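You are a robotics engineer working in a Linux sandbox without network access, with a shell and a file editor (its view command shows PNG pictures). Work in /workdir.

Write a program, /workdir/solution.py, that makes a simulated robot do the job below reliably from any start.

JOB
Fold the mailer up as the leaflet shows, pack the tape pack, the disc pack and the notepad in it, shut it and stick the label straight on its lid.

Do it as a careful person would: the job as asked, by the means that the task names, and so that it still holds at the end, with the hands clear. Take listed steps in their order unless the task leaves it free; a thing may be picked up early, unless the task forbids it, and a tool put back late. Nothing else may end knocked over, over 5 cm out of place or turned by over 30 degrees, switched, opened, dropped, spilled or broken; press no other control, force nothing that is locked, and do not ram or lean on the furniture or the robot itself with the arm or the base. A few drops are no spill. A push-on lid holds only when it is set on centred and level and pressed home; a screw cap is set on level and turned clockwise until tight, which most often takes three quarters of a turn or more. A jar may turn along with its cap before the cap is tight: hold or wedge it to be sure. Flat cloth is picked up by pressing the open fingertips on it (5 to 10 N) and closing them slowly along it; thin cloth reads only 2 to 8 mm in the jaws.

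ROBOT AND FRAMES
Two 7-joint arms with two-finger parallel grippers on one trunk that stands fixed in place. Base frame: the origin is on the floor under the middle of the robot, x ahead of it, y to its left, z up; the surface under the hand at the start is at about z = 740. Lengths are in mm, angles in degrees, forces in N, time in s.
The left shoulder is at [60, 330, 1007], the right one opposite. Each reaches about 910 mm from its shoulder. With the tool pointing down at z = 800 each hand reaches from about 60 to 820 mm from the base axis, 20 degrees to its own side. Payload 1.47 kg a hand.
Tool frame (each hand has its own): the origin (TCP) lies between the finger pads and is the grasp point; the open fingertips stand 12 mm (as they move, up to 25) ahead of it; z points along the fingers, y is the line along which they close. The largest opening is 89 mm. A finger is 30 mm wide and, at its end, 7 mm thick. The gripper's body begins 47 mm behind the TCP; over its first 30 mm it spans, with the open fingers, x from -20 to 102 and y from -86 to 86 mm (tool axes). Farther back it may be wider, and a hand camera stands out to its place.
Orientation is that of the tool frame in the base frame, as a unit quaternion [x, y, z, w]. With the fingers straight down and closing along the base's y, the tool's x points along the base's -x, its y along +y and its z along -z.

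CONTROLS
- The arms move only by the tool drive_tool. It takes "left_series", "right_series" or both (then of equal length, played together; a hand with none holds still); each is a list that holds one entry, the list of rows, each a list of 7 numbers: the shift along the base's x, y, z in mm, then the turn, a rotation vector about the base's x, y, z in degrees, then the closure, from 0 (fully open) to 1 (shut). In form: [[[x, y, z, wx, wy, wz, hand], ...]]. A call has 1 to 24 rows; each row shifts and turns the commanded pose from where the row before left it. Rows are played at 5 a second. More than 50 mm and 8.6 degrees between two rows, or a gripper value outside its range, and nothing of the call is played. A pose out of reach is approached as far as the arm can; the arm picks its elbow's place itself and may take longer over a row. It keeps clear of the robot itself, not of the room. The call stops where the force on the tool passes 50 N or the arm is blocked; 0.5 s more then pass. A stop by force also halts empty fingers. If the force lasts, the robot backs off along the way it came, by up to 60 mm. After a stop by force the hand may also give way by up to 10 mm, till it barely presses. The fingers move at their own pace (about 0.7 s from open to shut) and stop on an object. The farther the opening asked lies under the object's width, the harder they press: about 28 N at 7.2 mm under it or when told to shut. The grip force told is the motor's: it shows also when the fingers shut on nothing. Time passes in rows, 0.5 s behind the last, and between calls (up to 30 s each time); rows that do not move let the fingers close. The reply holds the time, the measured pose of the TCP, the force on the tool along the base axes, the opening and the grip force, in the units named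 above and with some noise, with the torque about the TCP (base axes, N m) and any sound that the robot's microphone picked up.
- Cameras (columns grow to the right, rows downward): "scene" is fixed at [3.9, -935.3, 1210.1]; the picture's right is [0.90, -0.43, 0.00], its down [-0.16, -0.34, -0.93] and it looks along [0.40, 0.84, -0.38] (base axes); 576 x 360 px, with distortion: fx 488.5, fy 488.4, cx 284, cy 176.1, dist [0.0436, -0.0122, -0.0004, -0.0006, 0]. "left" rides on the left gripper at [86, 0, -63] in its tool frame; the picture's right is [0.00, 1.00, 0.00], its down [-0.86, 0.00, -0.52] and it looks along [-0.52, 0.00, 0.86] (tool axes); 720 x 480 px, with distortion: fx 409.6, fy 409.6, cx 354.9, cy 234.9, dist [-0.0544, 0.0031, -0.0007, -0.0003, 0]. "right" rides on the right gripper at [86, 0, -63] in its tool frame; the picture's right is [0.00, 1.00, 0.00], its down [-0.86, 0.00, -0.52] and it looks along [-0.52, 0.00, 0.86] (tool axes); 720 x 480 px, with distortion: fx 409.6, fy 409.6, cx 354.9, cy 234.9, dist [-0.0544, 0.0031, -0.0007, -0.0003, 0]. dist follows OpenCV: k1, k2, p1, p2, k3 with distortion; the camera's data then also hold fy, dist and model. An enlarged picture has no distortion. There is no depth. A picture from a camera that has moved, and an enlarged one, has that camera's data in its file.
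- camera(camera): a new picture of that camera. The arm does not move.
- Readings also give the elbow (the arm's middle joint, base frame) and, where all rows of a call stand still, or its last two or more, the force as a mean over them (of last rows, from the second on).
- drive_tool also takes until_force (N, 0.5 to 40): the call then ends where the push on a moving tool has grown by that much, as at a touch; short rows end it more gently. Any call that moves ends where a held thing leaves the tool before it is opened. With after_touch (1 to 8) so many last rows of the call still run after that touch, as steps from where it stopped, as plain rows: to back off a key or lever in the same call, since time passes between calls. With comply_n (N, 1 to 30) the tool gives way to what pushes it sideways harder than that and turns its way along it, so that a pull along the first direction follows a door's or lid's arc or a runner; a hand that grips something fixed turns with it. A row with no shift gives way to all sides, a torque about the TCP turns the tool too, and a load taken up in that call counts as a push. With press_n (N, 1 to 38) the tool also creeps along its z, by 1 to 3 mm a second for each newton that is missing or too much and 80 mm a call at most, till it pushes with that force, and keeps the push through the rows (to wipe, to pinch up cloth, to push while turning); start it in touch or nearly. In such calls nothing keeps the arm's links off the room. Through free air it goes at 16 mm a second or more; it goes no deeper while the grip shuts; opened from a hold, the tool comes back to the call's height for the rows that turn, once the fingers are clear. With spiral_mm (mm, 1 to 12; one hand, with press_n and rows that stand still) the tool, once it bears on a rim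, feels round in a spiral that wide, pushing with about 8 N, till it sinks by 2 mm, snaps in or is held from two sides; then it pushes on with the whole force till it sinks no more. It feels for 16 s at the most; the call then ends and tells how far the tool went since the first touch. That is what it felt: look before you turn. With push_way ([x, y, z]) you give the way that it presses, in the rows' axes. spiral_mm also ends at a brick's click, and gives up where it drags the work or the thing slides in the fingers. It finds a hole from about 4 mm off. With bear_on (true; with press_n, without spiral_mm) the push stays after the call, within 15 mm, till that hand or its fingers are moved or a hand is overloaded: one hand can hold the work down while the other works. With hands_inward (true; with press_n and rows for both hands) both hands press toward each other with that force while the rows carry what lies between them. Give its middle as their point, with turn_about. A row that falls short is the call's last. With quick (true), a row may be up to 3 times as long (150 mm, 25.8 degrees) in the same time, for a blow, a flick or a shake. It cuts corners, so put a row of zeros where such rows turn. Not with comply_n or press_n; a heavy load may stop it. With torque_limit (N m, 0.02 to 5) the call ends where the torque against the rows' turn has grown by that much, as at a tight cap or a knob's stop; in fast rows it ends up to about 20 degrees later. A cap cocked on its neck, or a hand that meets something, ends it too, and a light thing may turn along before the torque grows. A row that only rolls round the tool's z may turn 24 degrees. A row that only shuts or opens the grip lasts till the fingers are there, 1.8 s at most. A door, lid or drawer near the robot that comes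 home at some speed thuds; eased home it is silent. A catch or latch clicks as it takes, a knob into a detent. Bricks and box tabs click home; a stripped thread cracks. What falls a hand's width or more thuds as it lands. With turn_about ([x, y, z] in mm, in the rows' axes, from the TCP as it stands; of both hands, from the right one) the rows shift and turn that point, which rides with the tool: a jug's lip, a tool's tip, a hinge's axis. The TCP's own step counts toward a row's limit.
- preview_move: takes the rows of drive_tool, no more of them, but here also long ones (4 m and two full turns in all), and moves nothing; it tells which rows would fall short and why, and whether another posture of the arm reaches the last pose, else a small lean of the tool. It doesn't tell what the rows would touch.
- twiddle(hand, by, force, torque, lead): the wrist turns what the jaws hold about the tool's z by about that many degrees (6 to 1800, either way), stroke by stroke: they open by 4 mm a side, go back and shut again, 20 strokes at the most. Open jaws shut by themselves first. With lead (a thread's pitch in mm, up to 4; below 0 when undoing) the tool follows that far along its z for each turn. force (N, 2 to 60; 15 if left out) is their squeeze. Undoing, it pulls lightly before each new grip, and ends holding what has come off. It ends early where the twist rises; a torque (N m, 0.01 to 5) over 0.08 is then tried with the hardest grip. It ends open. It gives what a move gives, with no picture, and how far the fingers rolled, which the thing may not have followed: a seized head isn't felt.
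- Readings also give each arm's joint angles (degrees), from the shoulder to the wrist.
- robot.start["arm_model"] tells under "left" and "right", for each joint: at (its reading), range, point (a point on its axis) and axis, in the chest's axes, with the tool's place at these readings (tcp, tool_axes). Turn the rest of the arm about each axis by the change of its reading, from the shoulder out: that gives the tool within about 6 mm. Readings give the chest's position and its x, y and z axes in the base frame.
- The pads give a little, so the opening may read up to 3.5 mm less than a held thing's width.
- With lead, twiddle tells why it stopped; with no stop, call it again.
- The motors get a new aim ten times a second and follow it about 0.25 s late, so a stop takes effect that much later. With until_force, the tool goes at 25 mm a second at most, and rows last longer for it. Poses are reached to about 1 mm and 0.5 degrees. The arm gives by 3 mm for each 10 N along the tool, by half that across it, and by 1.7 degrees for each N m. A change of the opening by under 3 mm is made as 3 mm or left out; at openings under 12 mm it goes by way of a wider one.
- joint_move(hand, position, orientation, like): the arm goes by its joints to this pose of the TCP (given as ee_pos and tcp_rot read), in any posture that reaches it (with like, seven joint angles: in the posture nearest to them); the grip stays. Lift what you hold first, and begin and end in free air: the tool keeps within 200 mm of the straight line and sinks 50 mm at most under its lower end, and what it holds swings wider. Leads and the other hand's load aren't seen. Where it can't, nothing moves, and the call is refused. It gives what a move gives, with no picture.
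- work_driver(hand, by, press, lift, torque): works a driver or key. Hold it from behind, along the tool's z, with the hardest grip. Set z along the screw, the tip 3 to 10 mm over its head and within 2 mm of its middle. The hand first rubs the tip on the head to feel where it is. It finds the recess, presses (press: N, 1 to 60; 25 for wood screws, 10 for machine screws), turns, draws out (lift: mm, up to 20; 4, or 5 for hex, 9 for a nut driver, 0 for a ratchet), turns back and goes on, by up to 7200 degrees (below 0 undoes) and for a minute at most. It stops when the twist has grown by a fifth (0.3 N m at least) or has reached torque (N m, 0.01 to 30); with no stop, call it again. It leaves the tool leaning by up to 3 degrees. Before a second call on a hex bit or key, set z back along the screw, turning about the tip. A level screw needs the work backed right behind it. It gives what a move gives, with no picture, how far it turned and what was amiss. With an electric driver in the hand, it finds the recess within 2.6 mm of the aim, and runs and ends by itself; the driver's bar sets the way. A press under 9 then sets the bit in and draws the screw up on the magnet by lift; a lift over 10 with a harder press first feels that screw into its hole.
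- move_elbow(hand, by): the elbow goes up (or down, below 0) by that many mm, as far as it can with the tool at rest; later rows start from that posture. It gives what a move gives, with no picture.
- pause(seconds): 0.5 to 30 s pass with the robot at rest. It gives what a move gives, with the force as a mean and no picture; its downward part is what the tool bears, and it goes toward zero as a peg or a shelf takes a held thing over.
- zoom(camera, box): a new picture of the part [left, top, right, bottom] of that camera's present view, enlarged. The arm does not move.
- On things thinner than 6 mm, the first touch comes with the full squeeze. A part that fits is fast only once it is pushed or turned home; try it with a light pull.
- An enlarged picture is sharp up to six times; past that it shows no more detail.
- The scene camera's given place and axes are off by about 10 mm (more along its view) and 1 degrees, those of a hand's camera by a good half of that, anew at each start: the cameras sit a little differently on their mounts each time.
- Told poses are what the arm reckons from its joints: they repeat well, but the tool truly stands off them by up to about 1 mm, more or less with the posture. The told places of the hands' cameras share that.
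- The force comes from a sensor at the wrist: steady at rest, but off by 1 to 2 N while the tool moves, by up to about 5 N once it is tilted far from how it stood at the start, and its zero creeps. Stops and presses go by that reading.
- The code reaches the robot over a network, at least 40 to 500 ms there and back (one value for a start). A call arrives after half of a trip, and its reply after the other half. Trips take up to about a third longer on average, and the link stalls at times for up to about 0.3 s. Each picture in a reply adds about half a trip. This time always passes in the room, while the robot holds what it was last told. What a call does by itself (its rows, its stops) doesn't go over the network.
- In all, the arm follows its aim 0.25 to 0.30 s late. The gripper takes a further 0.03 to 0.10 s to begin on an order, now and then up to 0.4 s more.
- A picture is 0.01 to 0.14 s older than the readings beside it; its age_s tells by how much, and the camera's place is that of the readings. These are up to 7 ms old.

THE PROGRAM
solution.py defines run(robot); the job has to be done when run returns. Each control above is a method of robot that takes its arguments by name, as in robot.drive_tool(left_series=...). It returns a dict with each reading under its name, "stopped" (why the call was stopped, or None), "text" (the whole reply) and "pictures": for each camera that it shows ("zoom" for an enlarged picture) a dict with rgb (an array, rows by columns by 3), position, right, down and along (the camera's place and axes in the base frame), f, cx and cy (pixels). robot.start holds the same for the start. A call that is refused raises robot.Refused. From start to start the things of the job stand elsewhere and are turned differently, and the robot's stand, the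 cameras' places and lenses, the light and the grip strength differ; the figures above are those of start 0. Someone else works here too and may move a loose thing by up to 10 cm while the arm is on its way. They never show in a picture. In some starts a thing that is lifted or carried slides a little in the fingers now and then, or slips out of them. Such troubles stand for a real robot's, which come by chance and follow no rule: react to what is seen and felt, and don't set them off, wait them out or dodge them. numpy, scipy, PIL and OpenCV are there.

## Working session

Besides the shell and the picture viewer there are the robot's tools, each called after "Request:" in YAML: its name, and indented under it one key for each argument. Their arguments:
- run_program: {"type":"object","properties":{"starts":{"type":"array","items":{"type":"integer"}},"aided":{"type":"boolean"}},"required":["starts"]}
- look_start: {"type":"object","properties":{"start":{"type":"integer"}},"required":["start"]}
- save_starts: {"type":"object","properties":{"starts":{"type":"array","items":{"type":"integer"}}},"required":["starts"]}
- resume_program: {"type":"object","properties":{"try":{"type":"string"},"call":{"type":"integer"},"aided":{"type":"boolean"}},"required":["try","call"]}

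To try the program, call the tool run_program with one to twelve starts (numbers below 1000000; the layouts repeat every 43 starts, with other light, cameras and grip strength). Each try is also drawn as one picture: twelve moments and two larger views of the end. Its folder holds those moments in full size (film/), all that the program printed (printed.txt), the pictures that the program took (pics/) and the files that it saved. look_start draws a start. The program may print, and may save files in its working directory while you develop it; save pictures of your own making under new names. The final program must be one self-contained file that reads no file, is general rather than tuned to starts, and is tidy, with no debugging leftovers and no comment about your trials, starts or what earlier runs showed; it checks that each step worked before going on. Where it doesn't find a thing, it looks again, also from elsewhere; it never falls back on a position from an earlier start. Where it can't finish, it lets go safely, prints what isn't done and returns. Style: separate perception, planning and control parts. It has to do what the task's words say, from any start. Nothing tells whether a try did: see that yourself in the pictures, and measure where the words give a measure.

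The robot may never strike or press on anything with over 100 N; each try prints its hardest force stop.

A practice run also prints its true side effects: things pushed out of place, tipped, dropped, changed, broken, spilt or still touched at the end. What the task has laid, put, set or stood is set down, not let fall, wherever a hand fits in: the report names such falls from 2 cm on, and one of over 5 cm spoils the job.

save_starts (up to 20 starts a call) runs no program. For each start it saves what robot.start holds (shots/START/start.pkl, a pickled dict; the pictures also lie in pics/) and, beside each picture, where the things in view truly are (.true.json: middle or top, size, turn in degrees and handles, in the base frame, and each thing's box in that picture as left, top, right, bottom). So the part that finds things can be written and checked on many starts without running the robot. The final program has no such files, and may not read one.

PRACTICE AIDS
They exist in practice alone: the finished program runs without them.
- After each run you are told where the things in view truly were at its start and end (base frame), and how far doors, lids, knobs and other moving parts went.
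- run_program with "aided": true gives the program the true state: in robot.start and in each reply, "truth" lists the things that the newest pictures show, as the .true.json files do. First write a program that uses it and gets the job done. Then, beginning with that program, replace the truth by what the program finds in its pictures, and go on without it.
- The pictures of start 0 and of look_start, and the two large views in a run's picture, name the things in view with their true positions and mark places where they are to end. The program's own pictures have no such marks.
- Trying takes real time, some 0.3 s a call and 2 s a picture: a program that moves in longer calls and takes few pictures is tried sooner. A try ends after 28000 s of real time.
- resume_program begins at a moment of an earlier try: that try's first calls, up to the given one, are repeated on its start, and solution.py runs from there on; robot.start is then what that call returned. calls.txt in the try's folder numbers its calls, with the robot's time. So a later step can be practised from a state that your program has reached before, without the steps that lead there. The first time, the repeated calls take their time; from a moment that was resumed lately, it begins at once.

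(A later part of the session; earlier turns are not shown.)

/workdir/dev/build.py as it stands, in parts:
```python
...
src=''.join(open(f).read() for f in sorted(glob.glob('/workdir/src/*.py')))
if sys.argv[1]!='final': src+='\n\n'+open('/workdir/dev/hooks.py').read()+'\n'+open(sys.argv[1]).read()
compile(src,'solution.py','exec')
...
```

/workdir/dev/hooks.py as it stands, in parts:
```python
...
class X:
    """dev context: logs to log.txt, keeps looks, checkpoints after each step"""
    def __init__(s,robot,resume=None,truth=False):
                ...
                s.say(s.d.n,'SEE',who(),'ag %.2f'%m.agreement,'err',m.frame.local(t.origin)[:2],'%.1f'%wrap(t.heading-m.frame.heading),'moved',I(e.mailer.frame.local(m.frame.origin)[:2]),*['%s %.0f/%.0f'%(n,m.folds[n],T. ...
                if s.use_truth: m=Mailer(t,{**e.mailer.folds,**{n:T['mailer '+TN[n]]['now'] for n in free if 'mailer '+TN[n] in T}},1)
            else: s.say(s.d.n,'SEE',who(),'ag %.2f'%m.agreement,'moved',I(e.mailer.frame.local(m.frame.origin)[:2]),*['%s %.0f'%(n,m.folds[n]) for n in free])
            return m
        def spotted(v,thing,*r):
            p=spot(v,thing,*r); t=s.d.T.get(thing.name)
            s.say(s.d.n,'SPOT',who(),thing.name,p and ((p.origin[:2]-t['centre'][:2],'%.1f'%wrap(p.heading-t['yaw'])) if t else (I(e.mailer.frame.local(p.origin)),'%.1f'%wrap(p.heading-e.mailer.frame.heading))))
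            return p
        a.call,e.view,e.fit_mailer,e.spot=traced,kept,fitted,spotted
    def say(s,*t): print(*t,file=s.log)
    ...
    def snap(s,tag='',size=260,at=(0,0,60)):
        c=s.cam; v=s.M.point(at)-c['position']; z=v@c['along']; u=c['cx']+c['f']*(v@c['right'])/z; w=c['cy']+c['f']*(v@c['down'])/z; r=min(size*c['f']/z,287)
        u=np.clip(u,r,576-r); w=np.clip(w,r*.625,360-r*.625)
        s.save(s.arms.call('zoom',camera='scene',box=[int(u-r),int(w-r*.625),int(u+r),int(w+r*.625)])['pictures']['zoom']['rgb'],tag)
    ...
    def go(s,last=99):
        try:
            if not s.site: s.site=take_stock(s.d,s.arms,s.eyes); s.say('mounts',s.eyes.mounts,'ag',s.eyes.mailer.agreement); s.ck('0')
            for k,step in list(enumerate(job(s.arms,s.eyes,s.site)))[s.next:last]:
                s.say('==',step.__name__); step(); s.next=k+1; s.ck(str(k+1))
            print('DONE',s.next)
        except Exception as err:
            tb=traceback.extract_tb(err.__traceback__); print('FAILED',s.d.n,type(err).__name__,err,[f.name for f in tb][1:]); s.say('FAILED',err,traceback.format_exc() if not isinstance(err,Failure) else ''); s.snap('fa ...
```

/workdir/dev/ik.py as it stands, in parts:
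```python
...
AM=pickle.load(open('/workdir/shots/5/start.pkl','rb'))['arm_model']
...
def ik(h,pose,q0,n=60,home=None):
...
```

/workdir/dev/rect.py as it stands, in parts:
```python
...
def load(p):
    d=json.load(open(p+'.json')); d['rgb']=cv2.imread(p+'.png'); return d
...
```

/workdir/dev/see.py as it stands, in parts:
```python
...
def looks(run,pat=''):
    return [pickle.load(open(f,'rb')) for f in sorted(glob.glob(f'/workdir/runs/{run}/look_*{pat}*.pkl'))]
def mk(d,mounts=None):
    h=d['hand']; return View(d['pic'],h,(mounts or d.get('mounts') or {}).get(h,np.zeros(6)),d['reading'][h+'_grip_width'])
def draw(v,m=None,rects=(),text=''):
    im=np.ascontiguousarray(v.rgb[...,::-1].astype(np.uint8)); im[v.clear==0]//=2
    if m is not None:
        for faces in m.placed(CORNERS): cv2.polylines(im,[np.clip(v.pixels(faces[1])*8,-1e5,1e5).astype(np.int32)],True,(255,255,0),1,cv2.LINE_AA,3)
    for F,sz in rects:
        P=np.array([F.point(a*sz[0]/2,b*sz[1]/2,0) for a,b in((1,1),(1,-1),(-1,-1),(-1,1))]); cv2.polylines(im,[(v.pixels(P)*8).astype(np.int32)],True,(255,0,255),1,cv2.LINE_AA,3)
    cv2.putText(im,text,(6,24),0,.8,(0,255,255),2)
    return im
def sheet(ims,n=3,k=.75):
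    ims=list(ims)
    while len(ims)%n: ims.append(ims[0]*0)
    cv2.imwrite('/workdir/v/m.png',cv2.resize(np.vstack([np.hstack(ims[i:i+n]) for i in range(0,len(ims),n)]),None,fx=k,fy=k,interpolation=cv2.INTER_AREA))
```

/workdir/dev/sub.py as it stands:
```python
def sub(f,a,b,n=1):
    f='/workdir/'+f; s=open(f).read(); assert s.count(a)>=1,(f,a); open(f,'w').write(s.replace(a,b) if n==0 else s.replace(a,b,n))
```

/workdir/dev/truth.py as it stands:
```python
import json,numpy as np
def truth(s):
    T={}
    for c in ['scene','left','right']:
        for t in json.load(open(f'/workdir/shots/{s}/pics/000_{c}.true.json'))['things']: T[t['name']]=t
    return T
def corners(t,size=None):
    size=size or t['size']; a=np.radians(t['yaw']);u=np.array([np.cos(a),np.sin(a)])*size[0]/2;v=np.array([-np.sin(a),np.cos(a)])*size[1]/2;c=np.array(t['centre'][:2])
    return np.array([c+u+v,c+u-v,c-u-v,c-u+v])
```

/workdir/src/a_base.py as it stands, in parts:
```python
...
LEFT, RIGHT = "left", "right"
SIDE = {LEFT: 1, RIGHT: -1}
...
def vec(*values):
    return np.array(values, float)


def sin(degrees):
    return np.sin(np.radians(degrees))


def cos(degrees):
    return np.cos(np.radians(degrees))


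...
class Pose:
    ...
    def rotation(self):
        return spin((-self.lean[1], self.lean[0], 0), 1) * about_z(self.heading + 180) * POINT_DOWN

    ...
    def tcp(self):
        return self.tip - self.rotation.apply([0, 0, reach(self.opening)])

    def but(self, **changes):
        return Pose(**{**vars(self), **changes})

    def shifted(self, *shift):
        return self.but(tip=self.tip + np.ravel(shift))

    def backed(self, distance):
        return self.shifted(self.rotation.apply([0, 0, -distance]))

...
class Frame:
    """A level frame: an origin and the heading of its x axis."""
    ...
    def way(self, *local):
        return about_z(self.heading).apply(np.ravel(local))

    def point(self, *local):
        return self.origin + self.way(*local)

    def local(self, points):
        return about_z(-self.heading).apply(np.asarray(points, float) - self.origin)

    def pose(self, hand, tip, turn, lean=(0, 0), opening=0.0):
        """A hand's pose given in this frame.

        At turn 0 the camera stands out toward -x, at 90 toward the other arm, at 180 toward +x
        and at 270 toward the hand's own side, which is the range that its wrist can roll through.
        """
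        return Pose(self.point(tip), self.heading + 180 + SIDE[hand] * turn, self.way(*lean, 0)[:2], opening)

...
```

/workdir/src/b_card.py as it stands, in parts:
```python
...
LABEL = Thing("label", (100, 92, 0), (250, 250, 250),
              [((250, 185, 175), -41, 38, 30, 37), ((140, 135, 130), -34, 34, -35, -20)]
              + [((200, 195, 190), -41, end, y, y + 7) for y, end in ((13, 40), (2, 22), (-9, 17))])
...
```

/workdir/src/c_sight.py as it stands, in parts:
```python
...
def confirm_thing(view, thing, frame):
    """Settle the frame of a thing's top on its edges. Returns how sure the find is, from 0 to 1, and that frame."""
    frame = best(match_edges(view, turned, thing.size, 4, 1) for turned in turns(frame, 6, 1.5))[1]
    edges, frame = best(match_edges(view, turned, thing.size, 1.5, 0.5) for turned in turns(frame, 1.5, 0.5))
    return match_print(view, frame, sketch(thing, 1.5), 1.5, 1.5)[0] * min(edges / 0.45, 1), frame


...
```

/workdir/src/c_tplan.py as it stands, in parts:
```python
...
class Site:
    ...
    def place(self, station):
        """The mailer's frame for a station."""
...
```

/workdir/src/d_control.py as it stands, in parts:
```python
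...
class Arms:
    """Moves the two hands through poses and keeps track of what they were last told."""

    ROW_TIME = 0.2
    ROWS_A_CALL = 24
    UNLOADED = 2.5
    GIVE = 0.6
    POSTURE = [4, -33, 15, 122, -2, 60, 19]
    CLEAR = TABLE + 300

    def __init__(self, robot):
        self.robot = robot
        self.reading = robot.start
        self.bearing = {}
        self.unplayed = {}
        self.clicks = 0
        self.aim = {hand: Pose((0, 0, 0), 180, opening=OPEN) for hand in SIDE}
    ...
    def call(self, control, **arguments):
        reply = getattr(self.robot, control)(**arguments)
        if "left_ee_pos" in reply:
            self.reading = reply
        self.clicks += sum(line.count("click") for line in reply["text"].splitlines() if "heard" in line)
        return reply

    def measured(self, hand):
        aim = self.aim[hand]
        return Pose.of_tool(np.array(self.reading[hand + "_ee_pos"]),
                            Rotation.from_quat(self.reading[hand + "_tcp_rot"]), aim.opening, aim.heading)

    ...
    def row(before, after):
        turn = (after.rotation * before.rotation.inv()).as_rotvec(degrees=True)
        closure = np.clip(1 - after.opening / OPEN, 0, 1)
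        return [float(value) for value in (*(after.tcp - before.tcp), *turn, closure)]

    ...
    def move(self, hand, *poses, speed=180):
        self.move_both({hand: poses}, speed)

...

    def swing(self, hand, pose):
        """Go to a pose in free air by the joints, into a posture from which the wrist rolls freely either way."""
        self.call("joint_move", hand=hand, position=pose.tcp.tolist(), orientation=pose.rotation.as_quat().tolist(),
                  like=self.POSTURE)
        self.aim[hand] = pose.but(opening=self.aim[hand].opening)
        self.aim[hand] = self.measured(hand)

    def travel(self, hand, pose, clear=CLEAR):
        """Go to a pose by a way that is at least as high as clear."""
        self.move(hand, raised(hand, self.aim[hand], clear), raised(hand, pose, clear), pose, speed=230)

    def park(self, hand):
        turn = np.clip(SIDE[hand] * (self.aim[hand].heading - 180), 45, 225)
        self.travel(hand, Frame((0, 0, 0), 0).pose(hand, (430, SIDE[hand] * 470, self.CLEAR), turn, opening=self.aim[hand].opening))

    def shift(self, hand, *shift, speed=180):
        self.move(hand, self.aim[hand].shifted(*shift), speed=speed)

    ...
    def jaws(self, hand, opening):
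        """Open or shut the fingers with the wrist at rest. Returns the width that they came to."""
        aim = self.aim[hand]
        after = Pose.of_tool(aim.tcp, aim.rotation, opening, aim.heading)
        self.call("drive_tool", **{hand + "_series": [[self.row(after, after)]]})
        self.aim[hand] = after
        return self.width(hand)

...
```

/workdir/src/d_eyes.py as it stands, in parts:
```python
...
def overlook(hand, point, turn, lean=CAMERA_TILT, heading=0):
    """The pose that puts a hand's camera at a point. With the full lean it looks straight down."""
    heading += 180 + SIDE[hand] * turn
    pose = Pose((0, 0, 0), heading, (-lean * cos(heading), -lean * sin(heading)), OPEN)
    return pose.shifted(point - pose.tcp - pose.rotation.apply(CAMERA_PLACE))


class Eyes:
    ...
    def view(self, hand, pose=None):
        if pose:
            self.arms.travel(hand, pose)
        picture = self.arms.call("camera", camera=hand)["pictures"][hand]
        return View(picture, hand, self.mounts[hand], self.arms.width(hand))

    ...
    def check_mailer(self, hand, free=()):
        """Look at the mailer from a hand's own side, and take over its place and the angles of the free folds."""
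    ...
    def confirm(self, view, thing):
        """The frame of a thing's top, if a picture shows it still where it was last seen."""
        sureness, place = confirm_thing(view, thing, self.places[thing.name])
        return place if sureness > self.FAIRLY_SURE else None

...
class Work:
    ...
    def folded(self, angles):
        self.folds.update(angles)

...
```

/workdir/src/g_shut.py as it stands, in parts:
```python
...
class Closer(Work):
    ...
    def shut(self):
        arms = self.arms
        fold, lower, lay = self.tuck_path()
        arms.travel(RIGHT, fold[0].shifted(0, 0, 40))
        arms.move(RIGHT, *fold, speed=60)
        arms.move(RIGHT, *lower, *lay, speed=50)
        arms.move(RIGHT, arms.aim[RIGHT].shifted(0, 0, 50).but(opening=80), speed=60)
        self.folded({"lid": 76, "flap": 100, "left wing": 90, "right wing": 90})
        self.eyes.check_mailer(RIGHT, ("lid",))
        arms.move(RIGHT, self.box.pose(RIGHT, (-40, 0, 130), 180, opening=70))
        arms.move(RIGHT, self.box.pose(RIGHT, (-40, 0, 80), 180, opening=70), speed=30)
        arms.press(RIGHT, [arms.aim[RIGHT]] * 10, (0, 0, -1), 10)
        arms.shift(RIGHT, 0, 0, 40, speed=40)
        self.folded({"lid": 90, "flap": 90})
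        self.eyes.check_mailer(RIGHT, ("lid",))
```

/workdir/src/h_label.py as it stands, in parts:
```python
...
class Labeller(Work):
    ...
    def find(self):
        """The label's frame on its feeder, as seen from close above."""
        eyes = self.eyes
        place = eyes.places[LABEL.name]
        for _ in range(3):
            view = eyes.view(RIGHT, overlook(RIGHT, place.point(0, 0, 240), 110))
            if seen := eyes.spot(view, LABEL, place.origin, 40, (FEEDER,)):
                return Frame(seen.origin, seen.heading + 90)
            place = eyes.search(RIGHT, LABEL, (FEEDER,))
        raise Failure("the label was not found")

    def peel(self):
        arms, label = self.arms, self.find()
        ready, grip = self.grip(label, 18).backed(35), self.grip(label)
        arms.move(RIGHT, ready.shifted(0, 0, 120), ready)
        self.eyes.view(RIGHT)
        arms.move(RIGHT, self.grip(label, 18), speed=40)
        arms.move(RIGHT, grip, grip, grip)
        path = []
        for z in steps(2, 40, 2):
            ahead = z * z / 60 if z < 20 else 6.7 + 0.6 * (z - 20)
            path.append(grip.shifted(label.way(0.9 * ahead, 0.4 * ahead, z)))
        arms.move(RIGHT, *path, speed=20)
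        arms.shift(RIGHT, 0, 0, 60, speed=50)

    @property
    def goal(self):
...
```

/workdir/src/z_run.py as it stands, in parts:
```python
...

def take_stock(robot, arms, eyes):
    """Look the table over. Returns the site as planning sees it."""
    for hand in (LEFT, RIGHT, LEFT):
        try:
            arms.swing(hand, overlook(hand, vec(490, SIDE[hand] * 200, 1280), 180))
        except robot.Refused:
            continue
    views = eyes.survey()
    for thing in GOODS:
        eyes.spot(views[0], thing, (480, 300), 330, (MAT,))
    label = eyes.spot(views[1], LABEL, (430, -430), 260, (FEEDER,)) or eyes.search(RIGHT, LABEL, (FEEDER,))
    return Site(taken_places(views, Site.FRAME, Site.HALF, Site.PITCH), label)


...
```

Request:
resume_program:
  try: "054_start28"
  call: 211
  aided: true

```text
start 28: the program ran to its end; ended at 647 s after 66 calls; force stops 0; side effects: none; picture: runs/055_start28/film.png
truly, at the start (base frame, mm): mailer middle [394.0, -74.0, 741.0], turned -119.0 degrees; tape pack middle [323.0, 288.0, 756.0], turned -87.0 degrees; mailer inside top [398.0, -76.0, 743.0], turned -119.0 degrees; disc pack middle [423.0, 289.0, 756.0], turned -94.0 degrees; notepad middle [523.0, 289.0, 756.0], turned -85.0 degrees; label middle [345.0, -400.0, 815.0], turned -110.0 degrees; mailer back wall middle [480.0, -122.0, 741.0], turned to -0.0 degrees (shut 90.0, open 0.0); mailer left back ear middle [541.0, -9.0, 741.0], turned to 0.0 degrees (shut 90.0, open 0.0); mailer lid middle [565.0, -168.0, 741.0], turned to -0.0 degrees (shut 90.0, open 0.0); mailer right back ear middle [417.0, -233.0, 741.0], turned to 0.0 degrees (shut 90.0, open 0.0); mailer left outer wall middle [462.0, 48.0, 741.0],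 turned to 0.0 degrees (shut 90.0, open 0.0); mailer right outer wall middle [327.0, -197.0, 741.0], turned to 0.0 degrees (shut 90.0, open 0.0); mailer front wall middle [309.0, -27.0, 741.0], turned to 0.0 degrees (shut 90.0, open 0.0); goods board middle [423.0, 289.0, 744.0], turned -90.0 degrees; mailer left lid wing middle [622.0, -64.0, 741.0], turned to 0.0 degrees (shut 90.0, open 0.0); mailer right lid wing middle [507.0, -273.0, 741.0], turned to 0.0 degrees (shut 90.0, open 0.0)
truly, at the end (base frame, mm): mailer middle [466.0, -71.0, 741.0], turned -89.0 degrees; tape pack middle [452.0, -72.0, 784.0], turned 90.0 degrees; disc pack middle [472.0, -71.0, 768.0], turned 180.0 degrees; notepad middle [473.0, -73.0, 751.0], turned -180.0 degrees; label middle [345.0, -400.0, 815.0], turned -110.0 degrees; label feeder middle [380.0, -412.0, 777.0], turned -110.0 degrees; cream t-shirt middle [606.0, 548.0, 775.0], its own corners (two of the hem, then the upper outer ends) [[574.0, 537.0, 753.0], [600.0, 530.0, 746.0], [664.0, 462.0, 746.0], [579.0, 648.0, 747.0]], the middle of its top edge [650.0, 565.0, 747.0], 21% lying open; plywood tub middle [605.0, 550.0, 780.0], turned -90.0 degrees; goods board middle [423.0, 289.0, 744.0], turned -90.0 degrees; mailer right front ear middle [433.0, -172.0, 777.0], turned to 89.5 degrees (shut 90.0, open 0.0); mailer right wall top middle [468.0, -172.0, 814.0], turned to 91.9 degrees (shut 90.0, open 0.0); mailer right outer wall middle [468.0, -175.0, 778.0], turned to 89.6 degrees (shut 90.0, open 0.0); mailer right inner wall middle [468.0, -168.0, 778.0], turned to 87.5 degrees (shut 90.0, open 0.0); mailer right lid wing middle [469.0, -163.0, 785.0], turned to 91.8 degrees (shut 90.0, open 0.0); mailer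 right back ear middle [501.0, -171.0, 776.0], turned to 89.6 degrees (shut 90.0, open 0.0); sponge middle [80.0, 638.0, 876.0]
truly, parts that move: mailer back wall turns from 90 (shut) to 0 (open) degrees: -0 at the start, -0 to 145.5 on the way, 90.7 at the end; mailer left back ear turns from 90 (shut) to 0 (open) degrees: 0 at the start, -21.4 to 148.7 on the way, 89.6 at the end; mailer lid turns from 90 (shut) to 0 (open) degrees: -0 at the start, -1.9 to 91.5 on the way, 91.5 at the end; mailer right back ear turns from 90 (shut) to 0 (open) degrees: 0 at the start, -7.9 to 150.9 on the way, 89.6 at the end; mailer left outer wall turns from 90 (shut) to 0 (open) degrees: 0 at the start, 0 to 90.3 on the way, 89.6 at the end; mailer right outer wall turns from 90 (shut) to 0 (open) degrees: 0 at the start, 0 to 90.3 on the way, 89.6 at the end; mailer front wall turns from 90 (shut) to 0 (open) degrees: 0 at the start, 0 to 150.5 on the way, 89.3 at the end; mailer left lid wing turns from 90 (shut) to 0 (open) degrees: 0 at the start, -0.4 to 156.2 on the way, 91.6 at the end
DONE 9
FAILED 265 Failure a move was out of reach ['peel', 'move', 'move_both']
FAILED 270 Failure a move was out of reach ['peel', 'move', 'move_both']
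FAILED 275 Failure a move was out of reach ['peel', 'move', 'move_both']
```

```bash
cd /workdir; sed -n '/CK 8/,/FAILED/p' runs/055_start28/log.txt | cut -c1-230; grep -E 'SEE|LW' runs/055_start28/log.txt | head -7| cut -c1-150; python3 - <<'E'
import cv2,glob,numpy as np
f=sorted(glob.glob('runs/055_start28/dbg_*.png'))
cv2.imwrite('v/m.png',np.hstack([cv2.imread(x) for x in (f[0],f[2])]))
E
```

```text
CK 8 247 t 584.2 box 471,-71 1
== shut
248 shut R(69,0,263)F(0,0,0)w62.4g0  M(-1,-1,1) 0 t0
249 shut R(37,-1,165)F(-1,0,4)w63.4g2 T=106 Lid=7 
250 shut R(-29,0,84)F(0,1,4)w68.3g1 T=99 Lid=79 M(-5,0,1) 0 t0
251 shut R(-30,0,78)F(0,1,3)w68.3g1 T=93 Lid=86 
252 shut R(-30,0,127)F(0,0,0)w80.9g0  
253 shut R(10,-114,324)F(0,1,0)w86.5g0  
254 SEE shut ag 0.99 err [-0.3 -0.7] 0.2 moved -4,0 lid 84/86
255 shut R(-40,1,130)F(0,0,0)w71.6g0  M(0,-1,1) 0 t0
256 shut R(-40,-1,81)F(0,0,1)w68.6g0  
257 shut R(-39,0,72)F(-3,-1,10)w70.0g3 T=88 Lid=92 
258 shut R(-40,0,108)F(0,1,0)w68.6g0  
259 shut R(9,-114,324)F(0,1,0)w86.8g0  
260 SEE shut ag 0.83 err [-0.2 -0.8] 0.2 moved 0,0 lid 90/92
CK 9 260 t 615.8 box 466,-70 1
== peel
262 find R(-131,-350,302)F(0,1,0)w86.8g0  
263 find R(-138,-359,206)F(0,1,0)w86.8g0  
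264 SPOT find label (array([ 0.9, -0.3]), '0.0')
   >> 265 right hand out of reach, approached as far as the arm can: row 16 (row 16: joint 1, 2 at its end (1 is at the shoulder); short by 4.0 mm and 4.0 degrees)
265 peel R(-183,-367,201)F(1,2,0)w37.0g0  
FAILED a move was out of reach 
213 SEE crease_flap_ ag 0.90 err [-2.3 -0.4] -0.8 moved 2,0 lid 1/-0
225 crease_wing L(42,58,117)F(0,1,0)w0.0g22 lLW=156 Lid=-2 M(-1,0,2) -1 t0
227 crease_wing L(27,115,116)F(0,0,0)w0.0g23 lLW=92 M(-3,1,2) -1 t0
239 crease_wing R(41,-58,116)F(0,1,0)w0.0g20 rLW=155 M(-1,0,2) 0 t0
241 crease_wing R(28,-115,116)F(0,1,0)w0.0g20 rLW=92 M(-2,-1,2) 0 t0
247 SEE crease_flap_ ag 0.88 err [-0.6 -1.4] 0.4 moved -2,0 lid -1/-1 flap 49/51 left wing 91/92 right wing 82/92
254 SEE shut ag 0.99 err [-0.3 -0.7] 0.2 moved -4,0 lid 84/86
```

View /workdir/v/m.png

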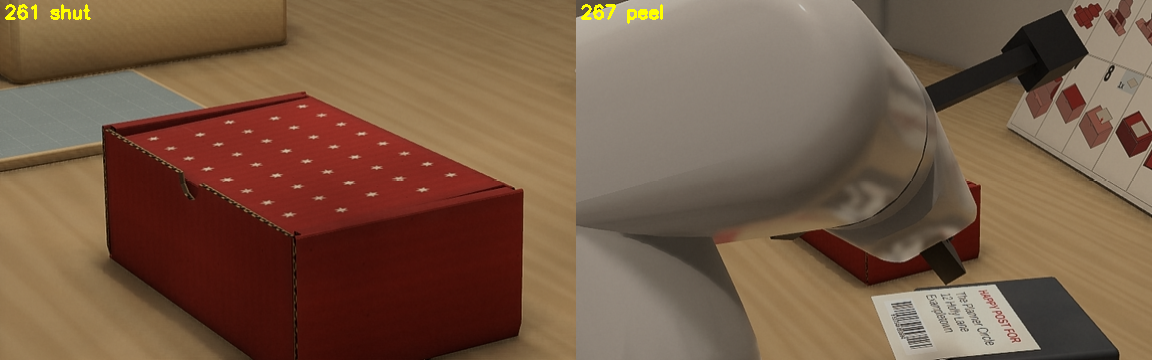

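```bash
cd /workdir; cat > dev/t1.py <<'E'
exec(open('/workdir/dev/ik.py').read()); exec(open('/workdir/dev/truth.py').read())
def grip(L,slant,op=0,tilt=3): return L.pose(RIGHT,(-49,-37,1.5),270-slant,vec(cos(slant),sin(slant))*-(90-tilt),op)
rng=np.random.default_rng(0)
lo,hi=np.array(AM[RIGHT]['range']).T
def bestq(p):
    out=[]
    for q0 in ([60,-30,30,90,0,30,0],[100,20,0,60,90,60,0],[120,60,-30,70,90,90,0],[90,60,0,50,120,100,-90],[60,60,0,50,150,100,-90],[140,30,0,50,60,90,90]):
        q,e,el=ik(RIGHT,p,q0,n=40)
        if e<2: out.append((np.minimum(q-lo,hi-q).min(),q,el))
    return max(out,key=lambda t:t[0]) if out else None
for n in range(43):
    t=truth(n).get('label')
    if not t: print(n,'-'); continue
    L=Frame(t['centre'],t['yaw']+90); row=[]
    for s in (45,65,85):
        p=grip(L,s); w=p.tcp-247*p.rotation.apply([0,0,1])-vec(60,-330,1007)
        b=bestq(p.backed(35)); row.append('%3.0f'%b[0] if b else '  x')
        if s==65: ws=w; q=b and b[1]
    print(n,L.origin[:2],'%.0f'%L.heading,'w',ws,*row,q)
E
python3 dev/t1.py; python3 - <<'E'
import pickle,glob
for f in sorted(glob.glob('/workdir/runs/055_start28/look_*find*')): d=pickle.load(open(f,'rb')); print(f[-18:],d['reading']['right_joint angles'],d['reading']['right_elbow'])
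E
grep -o 'right joint[^|]*' runs/049*/printed.txt | head -3
```

```text
0 [ 271. -452.] -25 w [ -57. -309. -176.]   1  47  52 [ -44.   57.  -56.  134.   52.  127. -112.]
1 [ 397. -486.] 18 w [ 269. -476. -176.]  45  37  34 [  85.  -68. -138.   85.   14.  108.  -45.]
2 [ 366. -468.] -17 w [  67. -361. -176.]  38  49  45 [-33.  55. -53. 126.  65. 129. -97.]
3 [ 345. -534.] 17 w [ 211. -522. -176.]  38  39  32 [  79.  -73. -136.   76.    8.  116.  -44.]
4 [ 501. -437.] 20 w [ 384. -429. -176.]  45  38  26 [  98.  -72. -137.   79.   20.  102.  -41.]
5 [ 393. -451.] -26 w [  62. -304. -176.]  26  42  50 [-28.  51. -54. 139.  72. 125. -97.]
6 [ 377. -443.] -12 w [  98. -356. -176.]  38  50  45 [-29.  54. -51. 126.  64. 128. -97.]
7 [ 534. -423.] -19 w [ 227. -307. -176.]  30  51  47 [-10.  51. -50. 130.  94. 124. -79.]
8 [ 425. -569.] -12 w [ 146. -482. -176.]  46  41  40 [-40.  66. -50.  96.  78. 137. -80.]
9 [ 335. -440.] 26 w [ 252. -436. -176.]  44  40  37 [-28.  67. -47.  89.  47. 138. -99.]
10 [ 443. -549.] 4 w [ 239. -513. -176.]  43  41  31 [  78.  -72. -134.   82.   17.  101.  -40.]
11 [ 258. -399.] -8 w [  -3. -326. -176.]  40  50  55 [ -38.   55.  -53.  131.   45.  123. -113.]
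12 [ 441. -392.] -16 w [ 146. -289. -176.]  25  43  49 [-16.  49. -51. 138.  77. 123. -92.]
13 [ 347. -544.] -37 w [ -14. -341. -176.]   1  46  44 [-40.  58. -57. 132.  73. 132. -97.]
14 [ 404. -469.] -30 w [  61. -302. -176.]   5  41  49 [-27.  51. -54. 140.  76. 126. -95.]
15 [ 453. -561.] -23 w [ 132. -427. -176.]  46  46  44 [-33.  60. -51. 113.  84. 132. -80.]
16 [ 263. -345.] -15 w [ -28. -246. -176.]   0  35  44 [ -36.   51.  -54.  146.   47.  116. -117.]
17 [ 473. -413.] 7 w [ 285. -384. -176.]  51  44  38 [-19.  62. -48. 103.  74. 134. -82.]
18 [ 512. -397.] 16 w [ 373. -384. -176.]  49  42  38 [-18.  67. -46.  88.  78. 136. -74.]
19 [ 539. -392.] 6 w [ 346. -360. -176.]  54  46  40 [-14.  62. -47. 101.  85. 132. -74.]
20 [ 434. -459.] 7 w [ 246. -430. -176.]  47  41  36 [-27.  65. -49.  96.  69. 137. -85.]
21 [ 381. -377.] 4 w [ 177. -341. -176.]  42  50  46 [-19.  55. -50. 122.  61. 128. -97.]
22 [ 479. -413.] 29 w [ 413. -410. -176.]  42  38   x [ 103.  -74. -137.   74.   17.  108.  -41.]
23 [ 383. -402.] 9 w [ 206. -377. -176.]  52  47  42 [-22.  59. -49. 111.  59. 131. -95.]
24 [ 408. -418.] 0 w [ 184. -371. -176.]  46  48  42 [-23.  57. -50. 116.  66. 130. -92.]
25 [ 369. -386.] -12 w [  90. -299. -176.]  29  44  51 [ -24.   50.  -52.  137.   63.  123. -101.]
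26 [ 356. -460.] 3 w [ 147. -421. -176.]  48  44  40 [-32.  61. -50. 106.  57. 134. -96.]
27 [ 342. -416.] 13 w [ 186. -398. -176.]  50  46  42 [-26.  60. -49. 107.  52. 132. -99.]
28 [ 345. -400.] -20 w [  34. -280. -176.]  27  39  53 [ -29.   50.  -54.  142.   61.  122. -105.]
29 [ 306. -452.] -25 w [ -22. -309. -176.]   1  46  51 [ -40.   55.  -55.  135.   57.  126. -108.]
30 [ 359. -534.] 26 w [ 276. -530. -176.]  43  34   x [  93.  -78. -141.   59.    9.  126.  -45.]
31 [ 353. -404.] -33 w [   2. -222. -176.]   6  29  42 [ -27.   53.  -58.  152.   68.  125. -110.]
32 [ 331. -408.] 32 w [ 282. -405. -176.]  45  42  40 [ -22.   65.  -46.   92.   45.  136. -100.]
33 [ 368. -459.] -24 w [  43. -321. -176.]  30  46  49 [-32.  53. -54. 135.  67. 127. -99.]
34 [ 294. -399.] -3 w [  56. -343. -176.]  41  53  51 [ -32.   54.  -51.  128.   49.  124. -107.]
35 [ 312. -352.] -15 w [  21. -253. -176.]   9  35  47 [ -29.   49.  -54.  146.   55.  119. -111.]
36 [ 422. -345.] -32 w [  73. -168. -176.]   3  19  35 [  -7.   47.  -56.  162.   87.  125. -103.]
37 [ 309. -459.] -10 w [  39. -379. -176.]  46  49  46 [ -38.   57.  -52.  121.   54.  129. -104.]
38 [ 279. -464.] -35 w [ -77. -272. -176.]  11  41  52 [ -46.   58.  -58.  140.   56.  128. -113.]
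39 [ 263. -344.] 16 w [ 124. -331. -176.]  45  55  55 [ -22.   53.  -49.  126.   41.  122. -110.]
40 [ 446. -373.] 22 w [ 340. -367. -176.]  48  42  37 [-16.  64. -47.  95.  66. 136. -85.]
41 [ 370. -405.] -12 w [  91. -318. -176.]  32  48  49 [ -26.   51.  -52.  133.   63.  125. -100.]
42 [ 420. -492.] -6 w [ 168. -426. -176.]  49  44  38 [-31.  62. -50. 107.  71. 134. -87.]
/look_264_find.pkl [-130.2, 99.5, 117.7, 143.6, -47.6, 94.5, -49.0] [-94.1, -584.0, 982.8]
/look_269_find.pkl [-131.9, 96.8, 117.0, 143.8, -46.1, 92.1, -50.6] [-101.1, -580.1, 995.9]
/look_274_find.pkl [-131.5, 96.6, 116.9, 143.6, -46.1, 92.3, -50.7] [-99.9, -580.7, 996.9]
```

```bash
cd /workdir; python3 - <<'E'
import pickle,glob,numpy as np
np.set_printoptions(precision=0,suppress=True,linewidth=200)
for r in ('054_start28','055_start28','054_start15'):
  for f in sorted(glob.glob(f'/workdir/runs/{r}/look_*'))[(7 if '054' in r else 0):]:
    if 'pick' in f or 'pack' in f or '269' in f or '274' in f: continue
    d=pickle.load(open(f,'rb')); print(f.split('look_')[1][:14],d['hand'][0],np.array(d['reading']['left_joint angles']).astype(int),np.array(d['reading']['right_joint angles']).astype(int))
E
```

```text
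021_take_stock r [ -26  -16    5  119    1   76 -156] [  42  -34  -12  133   -7   80 -126]
023_take_stock r [ -26  -16    5  119    1   76 -156] [ 22 -29 -28 129   6  78 -94]
028_lift_front r [16 49 35 79 -1 74 62] [ 23 -21  31 143   6  54 -11]
030_lift_front r [16 49 35 78 -1 74 62] [ 19  -7  37 150  -2  34  -2]
049_take_up_fr l [-28  -5  62 101   5  81 123] [  8   0  30 146   0  34 -51]
073_stand_up_w l [-34  -7  67 101   6  81 121] [-21 -16   1 117   0  78 -21]
080_fold_ears. r [ -6  23  43 130  -3  18 124] [-12   3  31  95  -2  81 109]
098_fold_right r [-35 -16  12 117   3  79  21] [-48   7  71  95  -7  81 113]
105_fold_ears. l [ -4  23  53  77 -19  88 141] [-52  13  67 144  15  23  86]
128_fold_left_ r [ -97  -34  130  106   30   50 -156] [-114    0  128   98    0   81   99]
142_fold_right r [-119  -22  143  134   24   17 -171] [-124  -20  146   75   11   87  109]
162_fold_right l [-98  -9 127  92   7  82 118] [-100   63  124  112  -51  107 -109]
213_crease_fla l [-79 -19 101  91  18  84 110] [-100   63  124  112  -51  107 -109]
247_crease_fla r [ -22  -16    1  117    0   78 -156] [-121    8  143  106   -5   80  113]
213_crease_fla l [-80 -19 101  91  19  84 110] [-100   63  124  112  -51  107 -109]
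247_crease_fla r [ -21  -16    0  117    0   78 -155] [-118    8  140  105   -5   80  112]
254_shut.pkl r [ -21  -16    0  117    0   78 -155] [-107    9  131  105   -7   81  114]
260_shut.pkl r [ -21  -16    0  117    0   78 -155] [-106   11  131  107   -8   80  116]
264_find.pkl r [ -21  -16    0  117    0   78 -155] [-130   99  117  143  -47   94  -49]
021_take_stock r [-101   65  123  114  -52  107 -109] [  13  -12   -4  116   -1   75 -150]
026_lift_front r [ 22  68  39  47  -8  62 106] [   7  -23    0  148    1   48 -104]
028_lift_front r [ 22  68  39  48  -8  62 107] [   8   -9   -1  155    3   27 -107]
047_take_up_fr l [-81 -29 107  80  27  89 118] [ 16  -9   6 156   2  32 -69]
071_stand_up_w l [-86 -25 116  79  22  88 121] [-16 -16  -3 117  -1  78 -19]
078_fold_ears. r [-82 -30 133 120  63  33  94] [-19 -16  21 114   5  80  90]
096_fold_right r [-100   63  124  112  -50  107   70] [-39 -19  37 114  12  81  84]
103_fold_ears. l [ 10  36  61  65 -31  94 153] [-30  -9  33 157  46  35  53]
126_fold_left_ r [  0  68  80  90 -71  80 -92] [-42 -19  36 114  11  81  80]
140_fold_right r [-38  60  80 130 -86  62 -88] [-64 -34  66 105  30  89  87]
160_fold_right l [ -4  19  54  83 -15  85 139] [ -22  -16    1  117    0   78 -156]
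```

```bash
cd /workdir; python3 - <<'E'
exec(open('dev/sub.py').read())
sub('src/d_control.py','''    def swing(self, hand, pose):
        """Go to a pose in free air by the joints, into a posture from which the wrist rolls freely either way."""
        self.call("joint_move", hand=hand, position=pose.tcp.tolist(), orientation=pose.rotation.as_quat().tolist(),
                  like=self.POSTURE)
        self.aim[hand] = pose.but(opening=self.aim[hand].opening)
        self.aim[hand] = self.measured(hand)
''','''    def swing(self, hand, pose, posture=ELBOW_UP):
        """Go to a pose in free air by the joints, into a posture far from their ends. Returns whether it could."""
        try:
            self.call("joint_move", hand=hand, position=pose.tcp.tolist(), orientation=pose.rotation.as_quat().tolist(),
                      like=list(posture))
        except self.robot.Refused:
            return False
        self.aim[hand] = pose.but(opening=self.aim[hand].opening)
        self.aim[hand] = self.measured(hand)
        return True
''')
sub('src/d_control.py','    POSTURE = [4, -33, 15, 122, -2, 60, 19]\n','    ELBOW_UP = (4, -33, 15, 122, -2, 60, 19)\n    HAND_LEVEL = (-28, 55, -52, 125, 65, 128, -97)\n')
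sub('src/d_control.py','''        turn = np.clip(SIDE[hand] * (self.aim[hand].heading - 180), 45, 225)
        self.travel(hand, Frame((0, 0, 0), 0).pose(hand, (430, SIDE[hand] * 470, self.CLEAR), turn, opening=self.aim[hand].opening))
''','''        """Go out of the way, and undo the twist that the shoulder gathers as the arm works."""
        turn = np.clip(SIDE[hand] * (self.aim[hand].heading - 180), 45, 225)
        aside = Frame((430, SIDE[hand] * 470, self.CLEAR), 0).pose(hand, (0, 0, 0), turn, opening=self.aim[hand].opening)
        self.travel(hand, aside)
        if abs(self.reading[hand + "_joint angles"][2]) > 25:
            self.swing(hand, aside)
''')
sub('src/z_run.py','''        try:
            arms.swing(hand, overlook(hand, vec(490, SIDE[hand] * 200, 1280), 180))
        except robot.Refused:
            continue
''','''        arms.swing(hand, overlook(hand, vec(490, SIDE[hand] * 200, 1280), 180))
''')
sub('src/z_run.py','take_stock(robot, arms, eyes)','take_stock(arms, eyes)',0)
sub('dev/hooks.py','take_stock(s.d,s.arms,s.eyes)','take_stock(s.arms,s.eyes)')
sub('src/h_label.py','''            view = eyes.view(RIGHT, overlook(RIGHT, place.point(0, 0, 240), 110))
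''','''            view = eyes.view(RIGHT, overlook(RIGHT, place.point(42, 90, 220), 270 - self.SLANT, 0, place.heading + 90))
''')
sub('src/h_label.py','''        arms.move(RIGHT, ready.shifted(0, 0, 120), ready)
        self.eyes.view(RIGHT)
''','''        arms.jaws(RIGHT, 18)
        arms.swing(RIGHT, ready.shifted(0, 0, 170), arms.HAND_LEVEL)
        arms.move(RIGHT, ready.shifted(0, 0, 60))
        self.eyes.confirm(self.eyes.view(RIGHT), LABEL)
        arms.move(RIGHT, ready)
''')
sub('src/h_label.py','''        arms.shift(RIGHT, 0, 0, 60, speed=50)
''','''        arms.shift(RIGHT, 0, 0, 60, speed=50)
        self.eyes.view(RIGHT)
''')
sub('src/g_shut.py','''        self.folded({"lid": 90, "flap": 90})
        self.eyes.check_mailer(RIGHT, ("lid",))
''','''        self.folded({"lid": 90, "flap": 90})
        self.eyes.check_mailer(RIGHT, ("lid",))
        arms.park(RIGHT)
''')
sub('dev/hooks.py',"        a.call,e.view,e.fit_mailer,e.spot=traced,kept,fitted,spotted","""        def confirmed(v,thing):
            sure,p=confirm_thing(v,thing,e.places[thing.name]); s.say(s.d.n,'CONF',thing.name,'%.2f'%sure,e.places[thing.name].local(p.origin)[:2]); return conf(v,thing)
        conf=e.confirm
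        a.call,e.view,e.fit_mailer,e.spot,e.confirm=traced,kept,fitted,spotted,confirmed""")
sub('dev/hooks.py',"""            print('DONE',s.next)""","""            print('DONE',s.next); return True""")
E
cat > dev/exp.py <<'E'
def run(robot):
    x=X(robot,resume=('055_start28','9'),truth=False); x.arms.park(RIGHT)
    for k in (10,11,12):
        if not x.go(k): break
        x.snap(str(k),150 if k>10 else 400)
E
python3 dev/build.py dev/exp.py; grep -n . runs/055_start28/calls.txt | sed -n '259,262p' | cut -c1-100
```

```text
259:259 615.8 s drive_tool
260:260 615.8 s camera
261:261 616.2 s zoom
262:262 621.7 s drive_tool
```

Request:
resume_program:
  try: "055_start28"
  call: 260
  aided: true

```text
start 28: the program ran to its end; ended at 711 s after 58 calls; force stops 0; side effects: none; picture: runs/056_start28/film.png
truly, at the start (base frame, mm): mailer middle [394.0, -74.0, 741.0], turned -119.0 degrees; tape pack middle [323.0, 288.0, 756.0], turned -87.0 degrees; mailer inside top [398.0, -76.0, 743.0], turned -119.0 degrees; disc pack middle [423.0, 289.0, 756.0], turned -94.0 degrees; notepad middle [523.0, 289.0, 756.0], turned -85.0 degrees; label middle [345.0, -400.0, 815.0], turned -110.0 degrees; mailer back wall middle [480.0, -122.0, 741.0], turned to -0.0 degrees (shut 90.0, open 0.0); mailer left back ear middle [541.0, -9.0, 741.0], turned to 0.0 degrees (shut 90.0, open 0.0); mailer lid middle [565.0, -168.0, 741.0], turned to -0.0 degrees (shut 90.0, open 0.0); mailer right back ear middle [417.0, -233.0, 741.0], turned to 0.0 degrees (shut 90.0, open 0.0); mailer left outer wall middle [462.0, 48.0, 741.0], turned to 0.0 degrees (shut 90.0, open 0.0); mailer right outer wall middle [327.0, -197.0, 741.0], turned to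 0.0 degrees (shut 90.0, open 0.0); mailer front wall middle [309.0, -27.0, 741.0], turned to 0.0 degrees (shut 90.0, open 0.0); goods board middle [423.0, 289.0, 744.0], turned -90.0 degrees; mailer left lid wing middle [622.0, -64.0, 741.0], turned to 0.0 degrees (shut 90.0, open 0.0); mailer right lid wing middle [507.0, -273.0, 741.0], turned to 0.0 degrees (shut 90.0, open 0.0)
truly, at the end (base frame, mm): mailer middle [468.0, -73.0, 741.0], turned -89.0 degrees; label middle [467.0, -92.0, 814.0], turned -88.0 degrees; label feeder middle [380.0, -412.0, 777.0], turned -110.0 degrees; cream t-shirt middle [606.0, 548.0, 775.0], its own corners (two of the hem, then the upper outer ends) [[574.0, 537.0, 753.0], [600.0, 530.0, 746.0], [664.0, 462.0, 746.0], [579.0, 648.0, 747.0]], the middle of its top edge [650.0, 565.0, 747.0], 21% lying open; plywood tub middle [605.0, 550.0, 780.0], turned -90.0 degrees; goods board middle [423.0, 289.0, 744.0], turned -90.0 degrees; mailer right wall top middle [469.0, -174.0, 814.0], turned to 91.9 degrees (shut 90.0, open 0.0); mailer right outer wall middle [469.0, -177.0, 778.0], turned to 89.6 degrees (shut 90.0, open 0.0); mailer right front ear middle [435.0, -174.0, 777.0], turned to 89.5 degrees (shut 90.0, open 0.0); mailer right lid wing middle [471.0, -164.0, 785.0], turned to 91.8 degrees (shut 90.0, open 0.0); mailer right inner wall middle [469.0, -170.0, 778.0], turned to 87.5 degrees (shut 90.0, open 0.0)
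truly, parts that move: mailer back wall turns from 90 (shut) to 0 (open) degrees: -0 at the start, -0 to 91 on the way, 90.7 at the end; mailer left back ear turns from 90 (shut) to 0 (open) degrees: 0 at the start, 0 to 0 on the way, 0 at the end; mailer lid turns from 90 (shut) to 0 (open) degrees: -0 at the start, -1.9 to 91.5 on the way, 91.5 at the end; mailer right back ear turns from 90 (shut) to 0 (open) degrees: 0 at the start, 0 to 0 on the way, 0 at the end; mailer left outer wall turns from 90 (shut) to 0 (open) degrees: 0 at the start, 0 to 90 on the way, 89.6 at the end; mailer right outer wall turns from 90 (shut) to 0 (open) degrees: 0 at the start, 0 to 89.8 on the way, 89.6 at the end; mailer front wall turns from 90 (shut) to 0 (open) degrees: 0 at the start, 0 to 89.5 on the way, 89.4 at the end; mailer left lid wing turns from 90 (shut) to 0 (open) degrees: 0 at the start, 0 to 156.2 on the way, 91.6 at the end
DONE 10
DONE 11
DONE 12
```

```bash
cd /workdir; grep -E 'SEE|SPOT|CONF|>>|FAIL|lay |peel' runs/056_start28/log.txt | cut -c1-130; cat > dev/t2.py <<'E'
exec(open('/workdir/dev/see.py').read())
ims=[draw(mk(d),text=d['tag']) for d in looks('056_start28')]
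ims+=[cv2.resize(cv2.imread(f),(720,480)) for f in sorted(glob.glob('/workdir/runs/056_start28/dbg_*.png'))[1:2]]
sheet(ims,3,.65)
E
python3 dev/t2.py
```

```text
== peel
264 SPOT find label (array([-0.6,  0. ]), '0.5')
265 peel R(-116,-337,220)F(0,0,0)w17.5g0  
266 peel R(-210,-370,248)F(0,2,0)w17.5g0  
267 peel R(-210,-369,138)F(0,2,0)w17.5g0  
268 CONF label 0.71 [-3.  -0.5]
269 peel R(-210,-371,78)F(0,2,0)w17.5g0  
270 peel R(-186,-345,76)F(0,2,0)w17.5g0  
271 peel R(-185,-346,77)F(1,2,1)w0.3g24  
272 peel R(-166,-344,116)F(0,2,0)w0.3g23  
273 peel R(-166,-345,178)F(0,3,0)w0.3g23  
276 lay R(-38,-49,177)F(0,2,0)w0.3g23  
277 lay R(-38,-49,147)F(0,2,0)w0.3g24  
278 lay L(20,85,220)F(0,0,0)w88.8g0  
280 lay R(-48,-57,89)F(1,2,0)w0.3g23  
281 lay L(8,-8,87)F(0,0,0)w0.0g23  
282 lay L(8,-8,77)F(0,1,1)w0.0g22  
283 lay L(9,-9,76)F(-5,5,16)w0.0g22  M(1,-2,1) 0 t0
284 lay R(-49,-57,97)F(0,2,0)w13.9g0  
285 lay R(-77,-85,97)F(0,2,0)w13.9g0  
286 lay L(8,-8,96)F(0,1,0)w0.0g23  
287 lay R(-89,-112,185)F(0,2,0)w13.9g0  
288 lay R(-42,-399,300)F(0,1,0)w13.9g0  
315 SPOT press_on label (array([0.5, 0.4]), '0.0')
```

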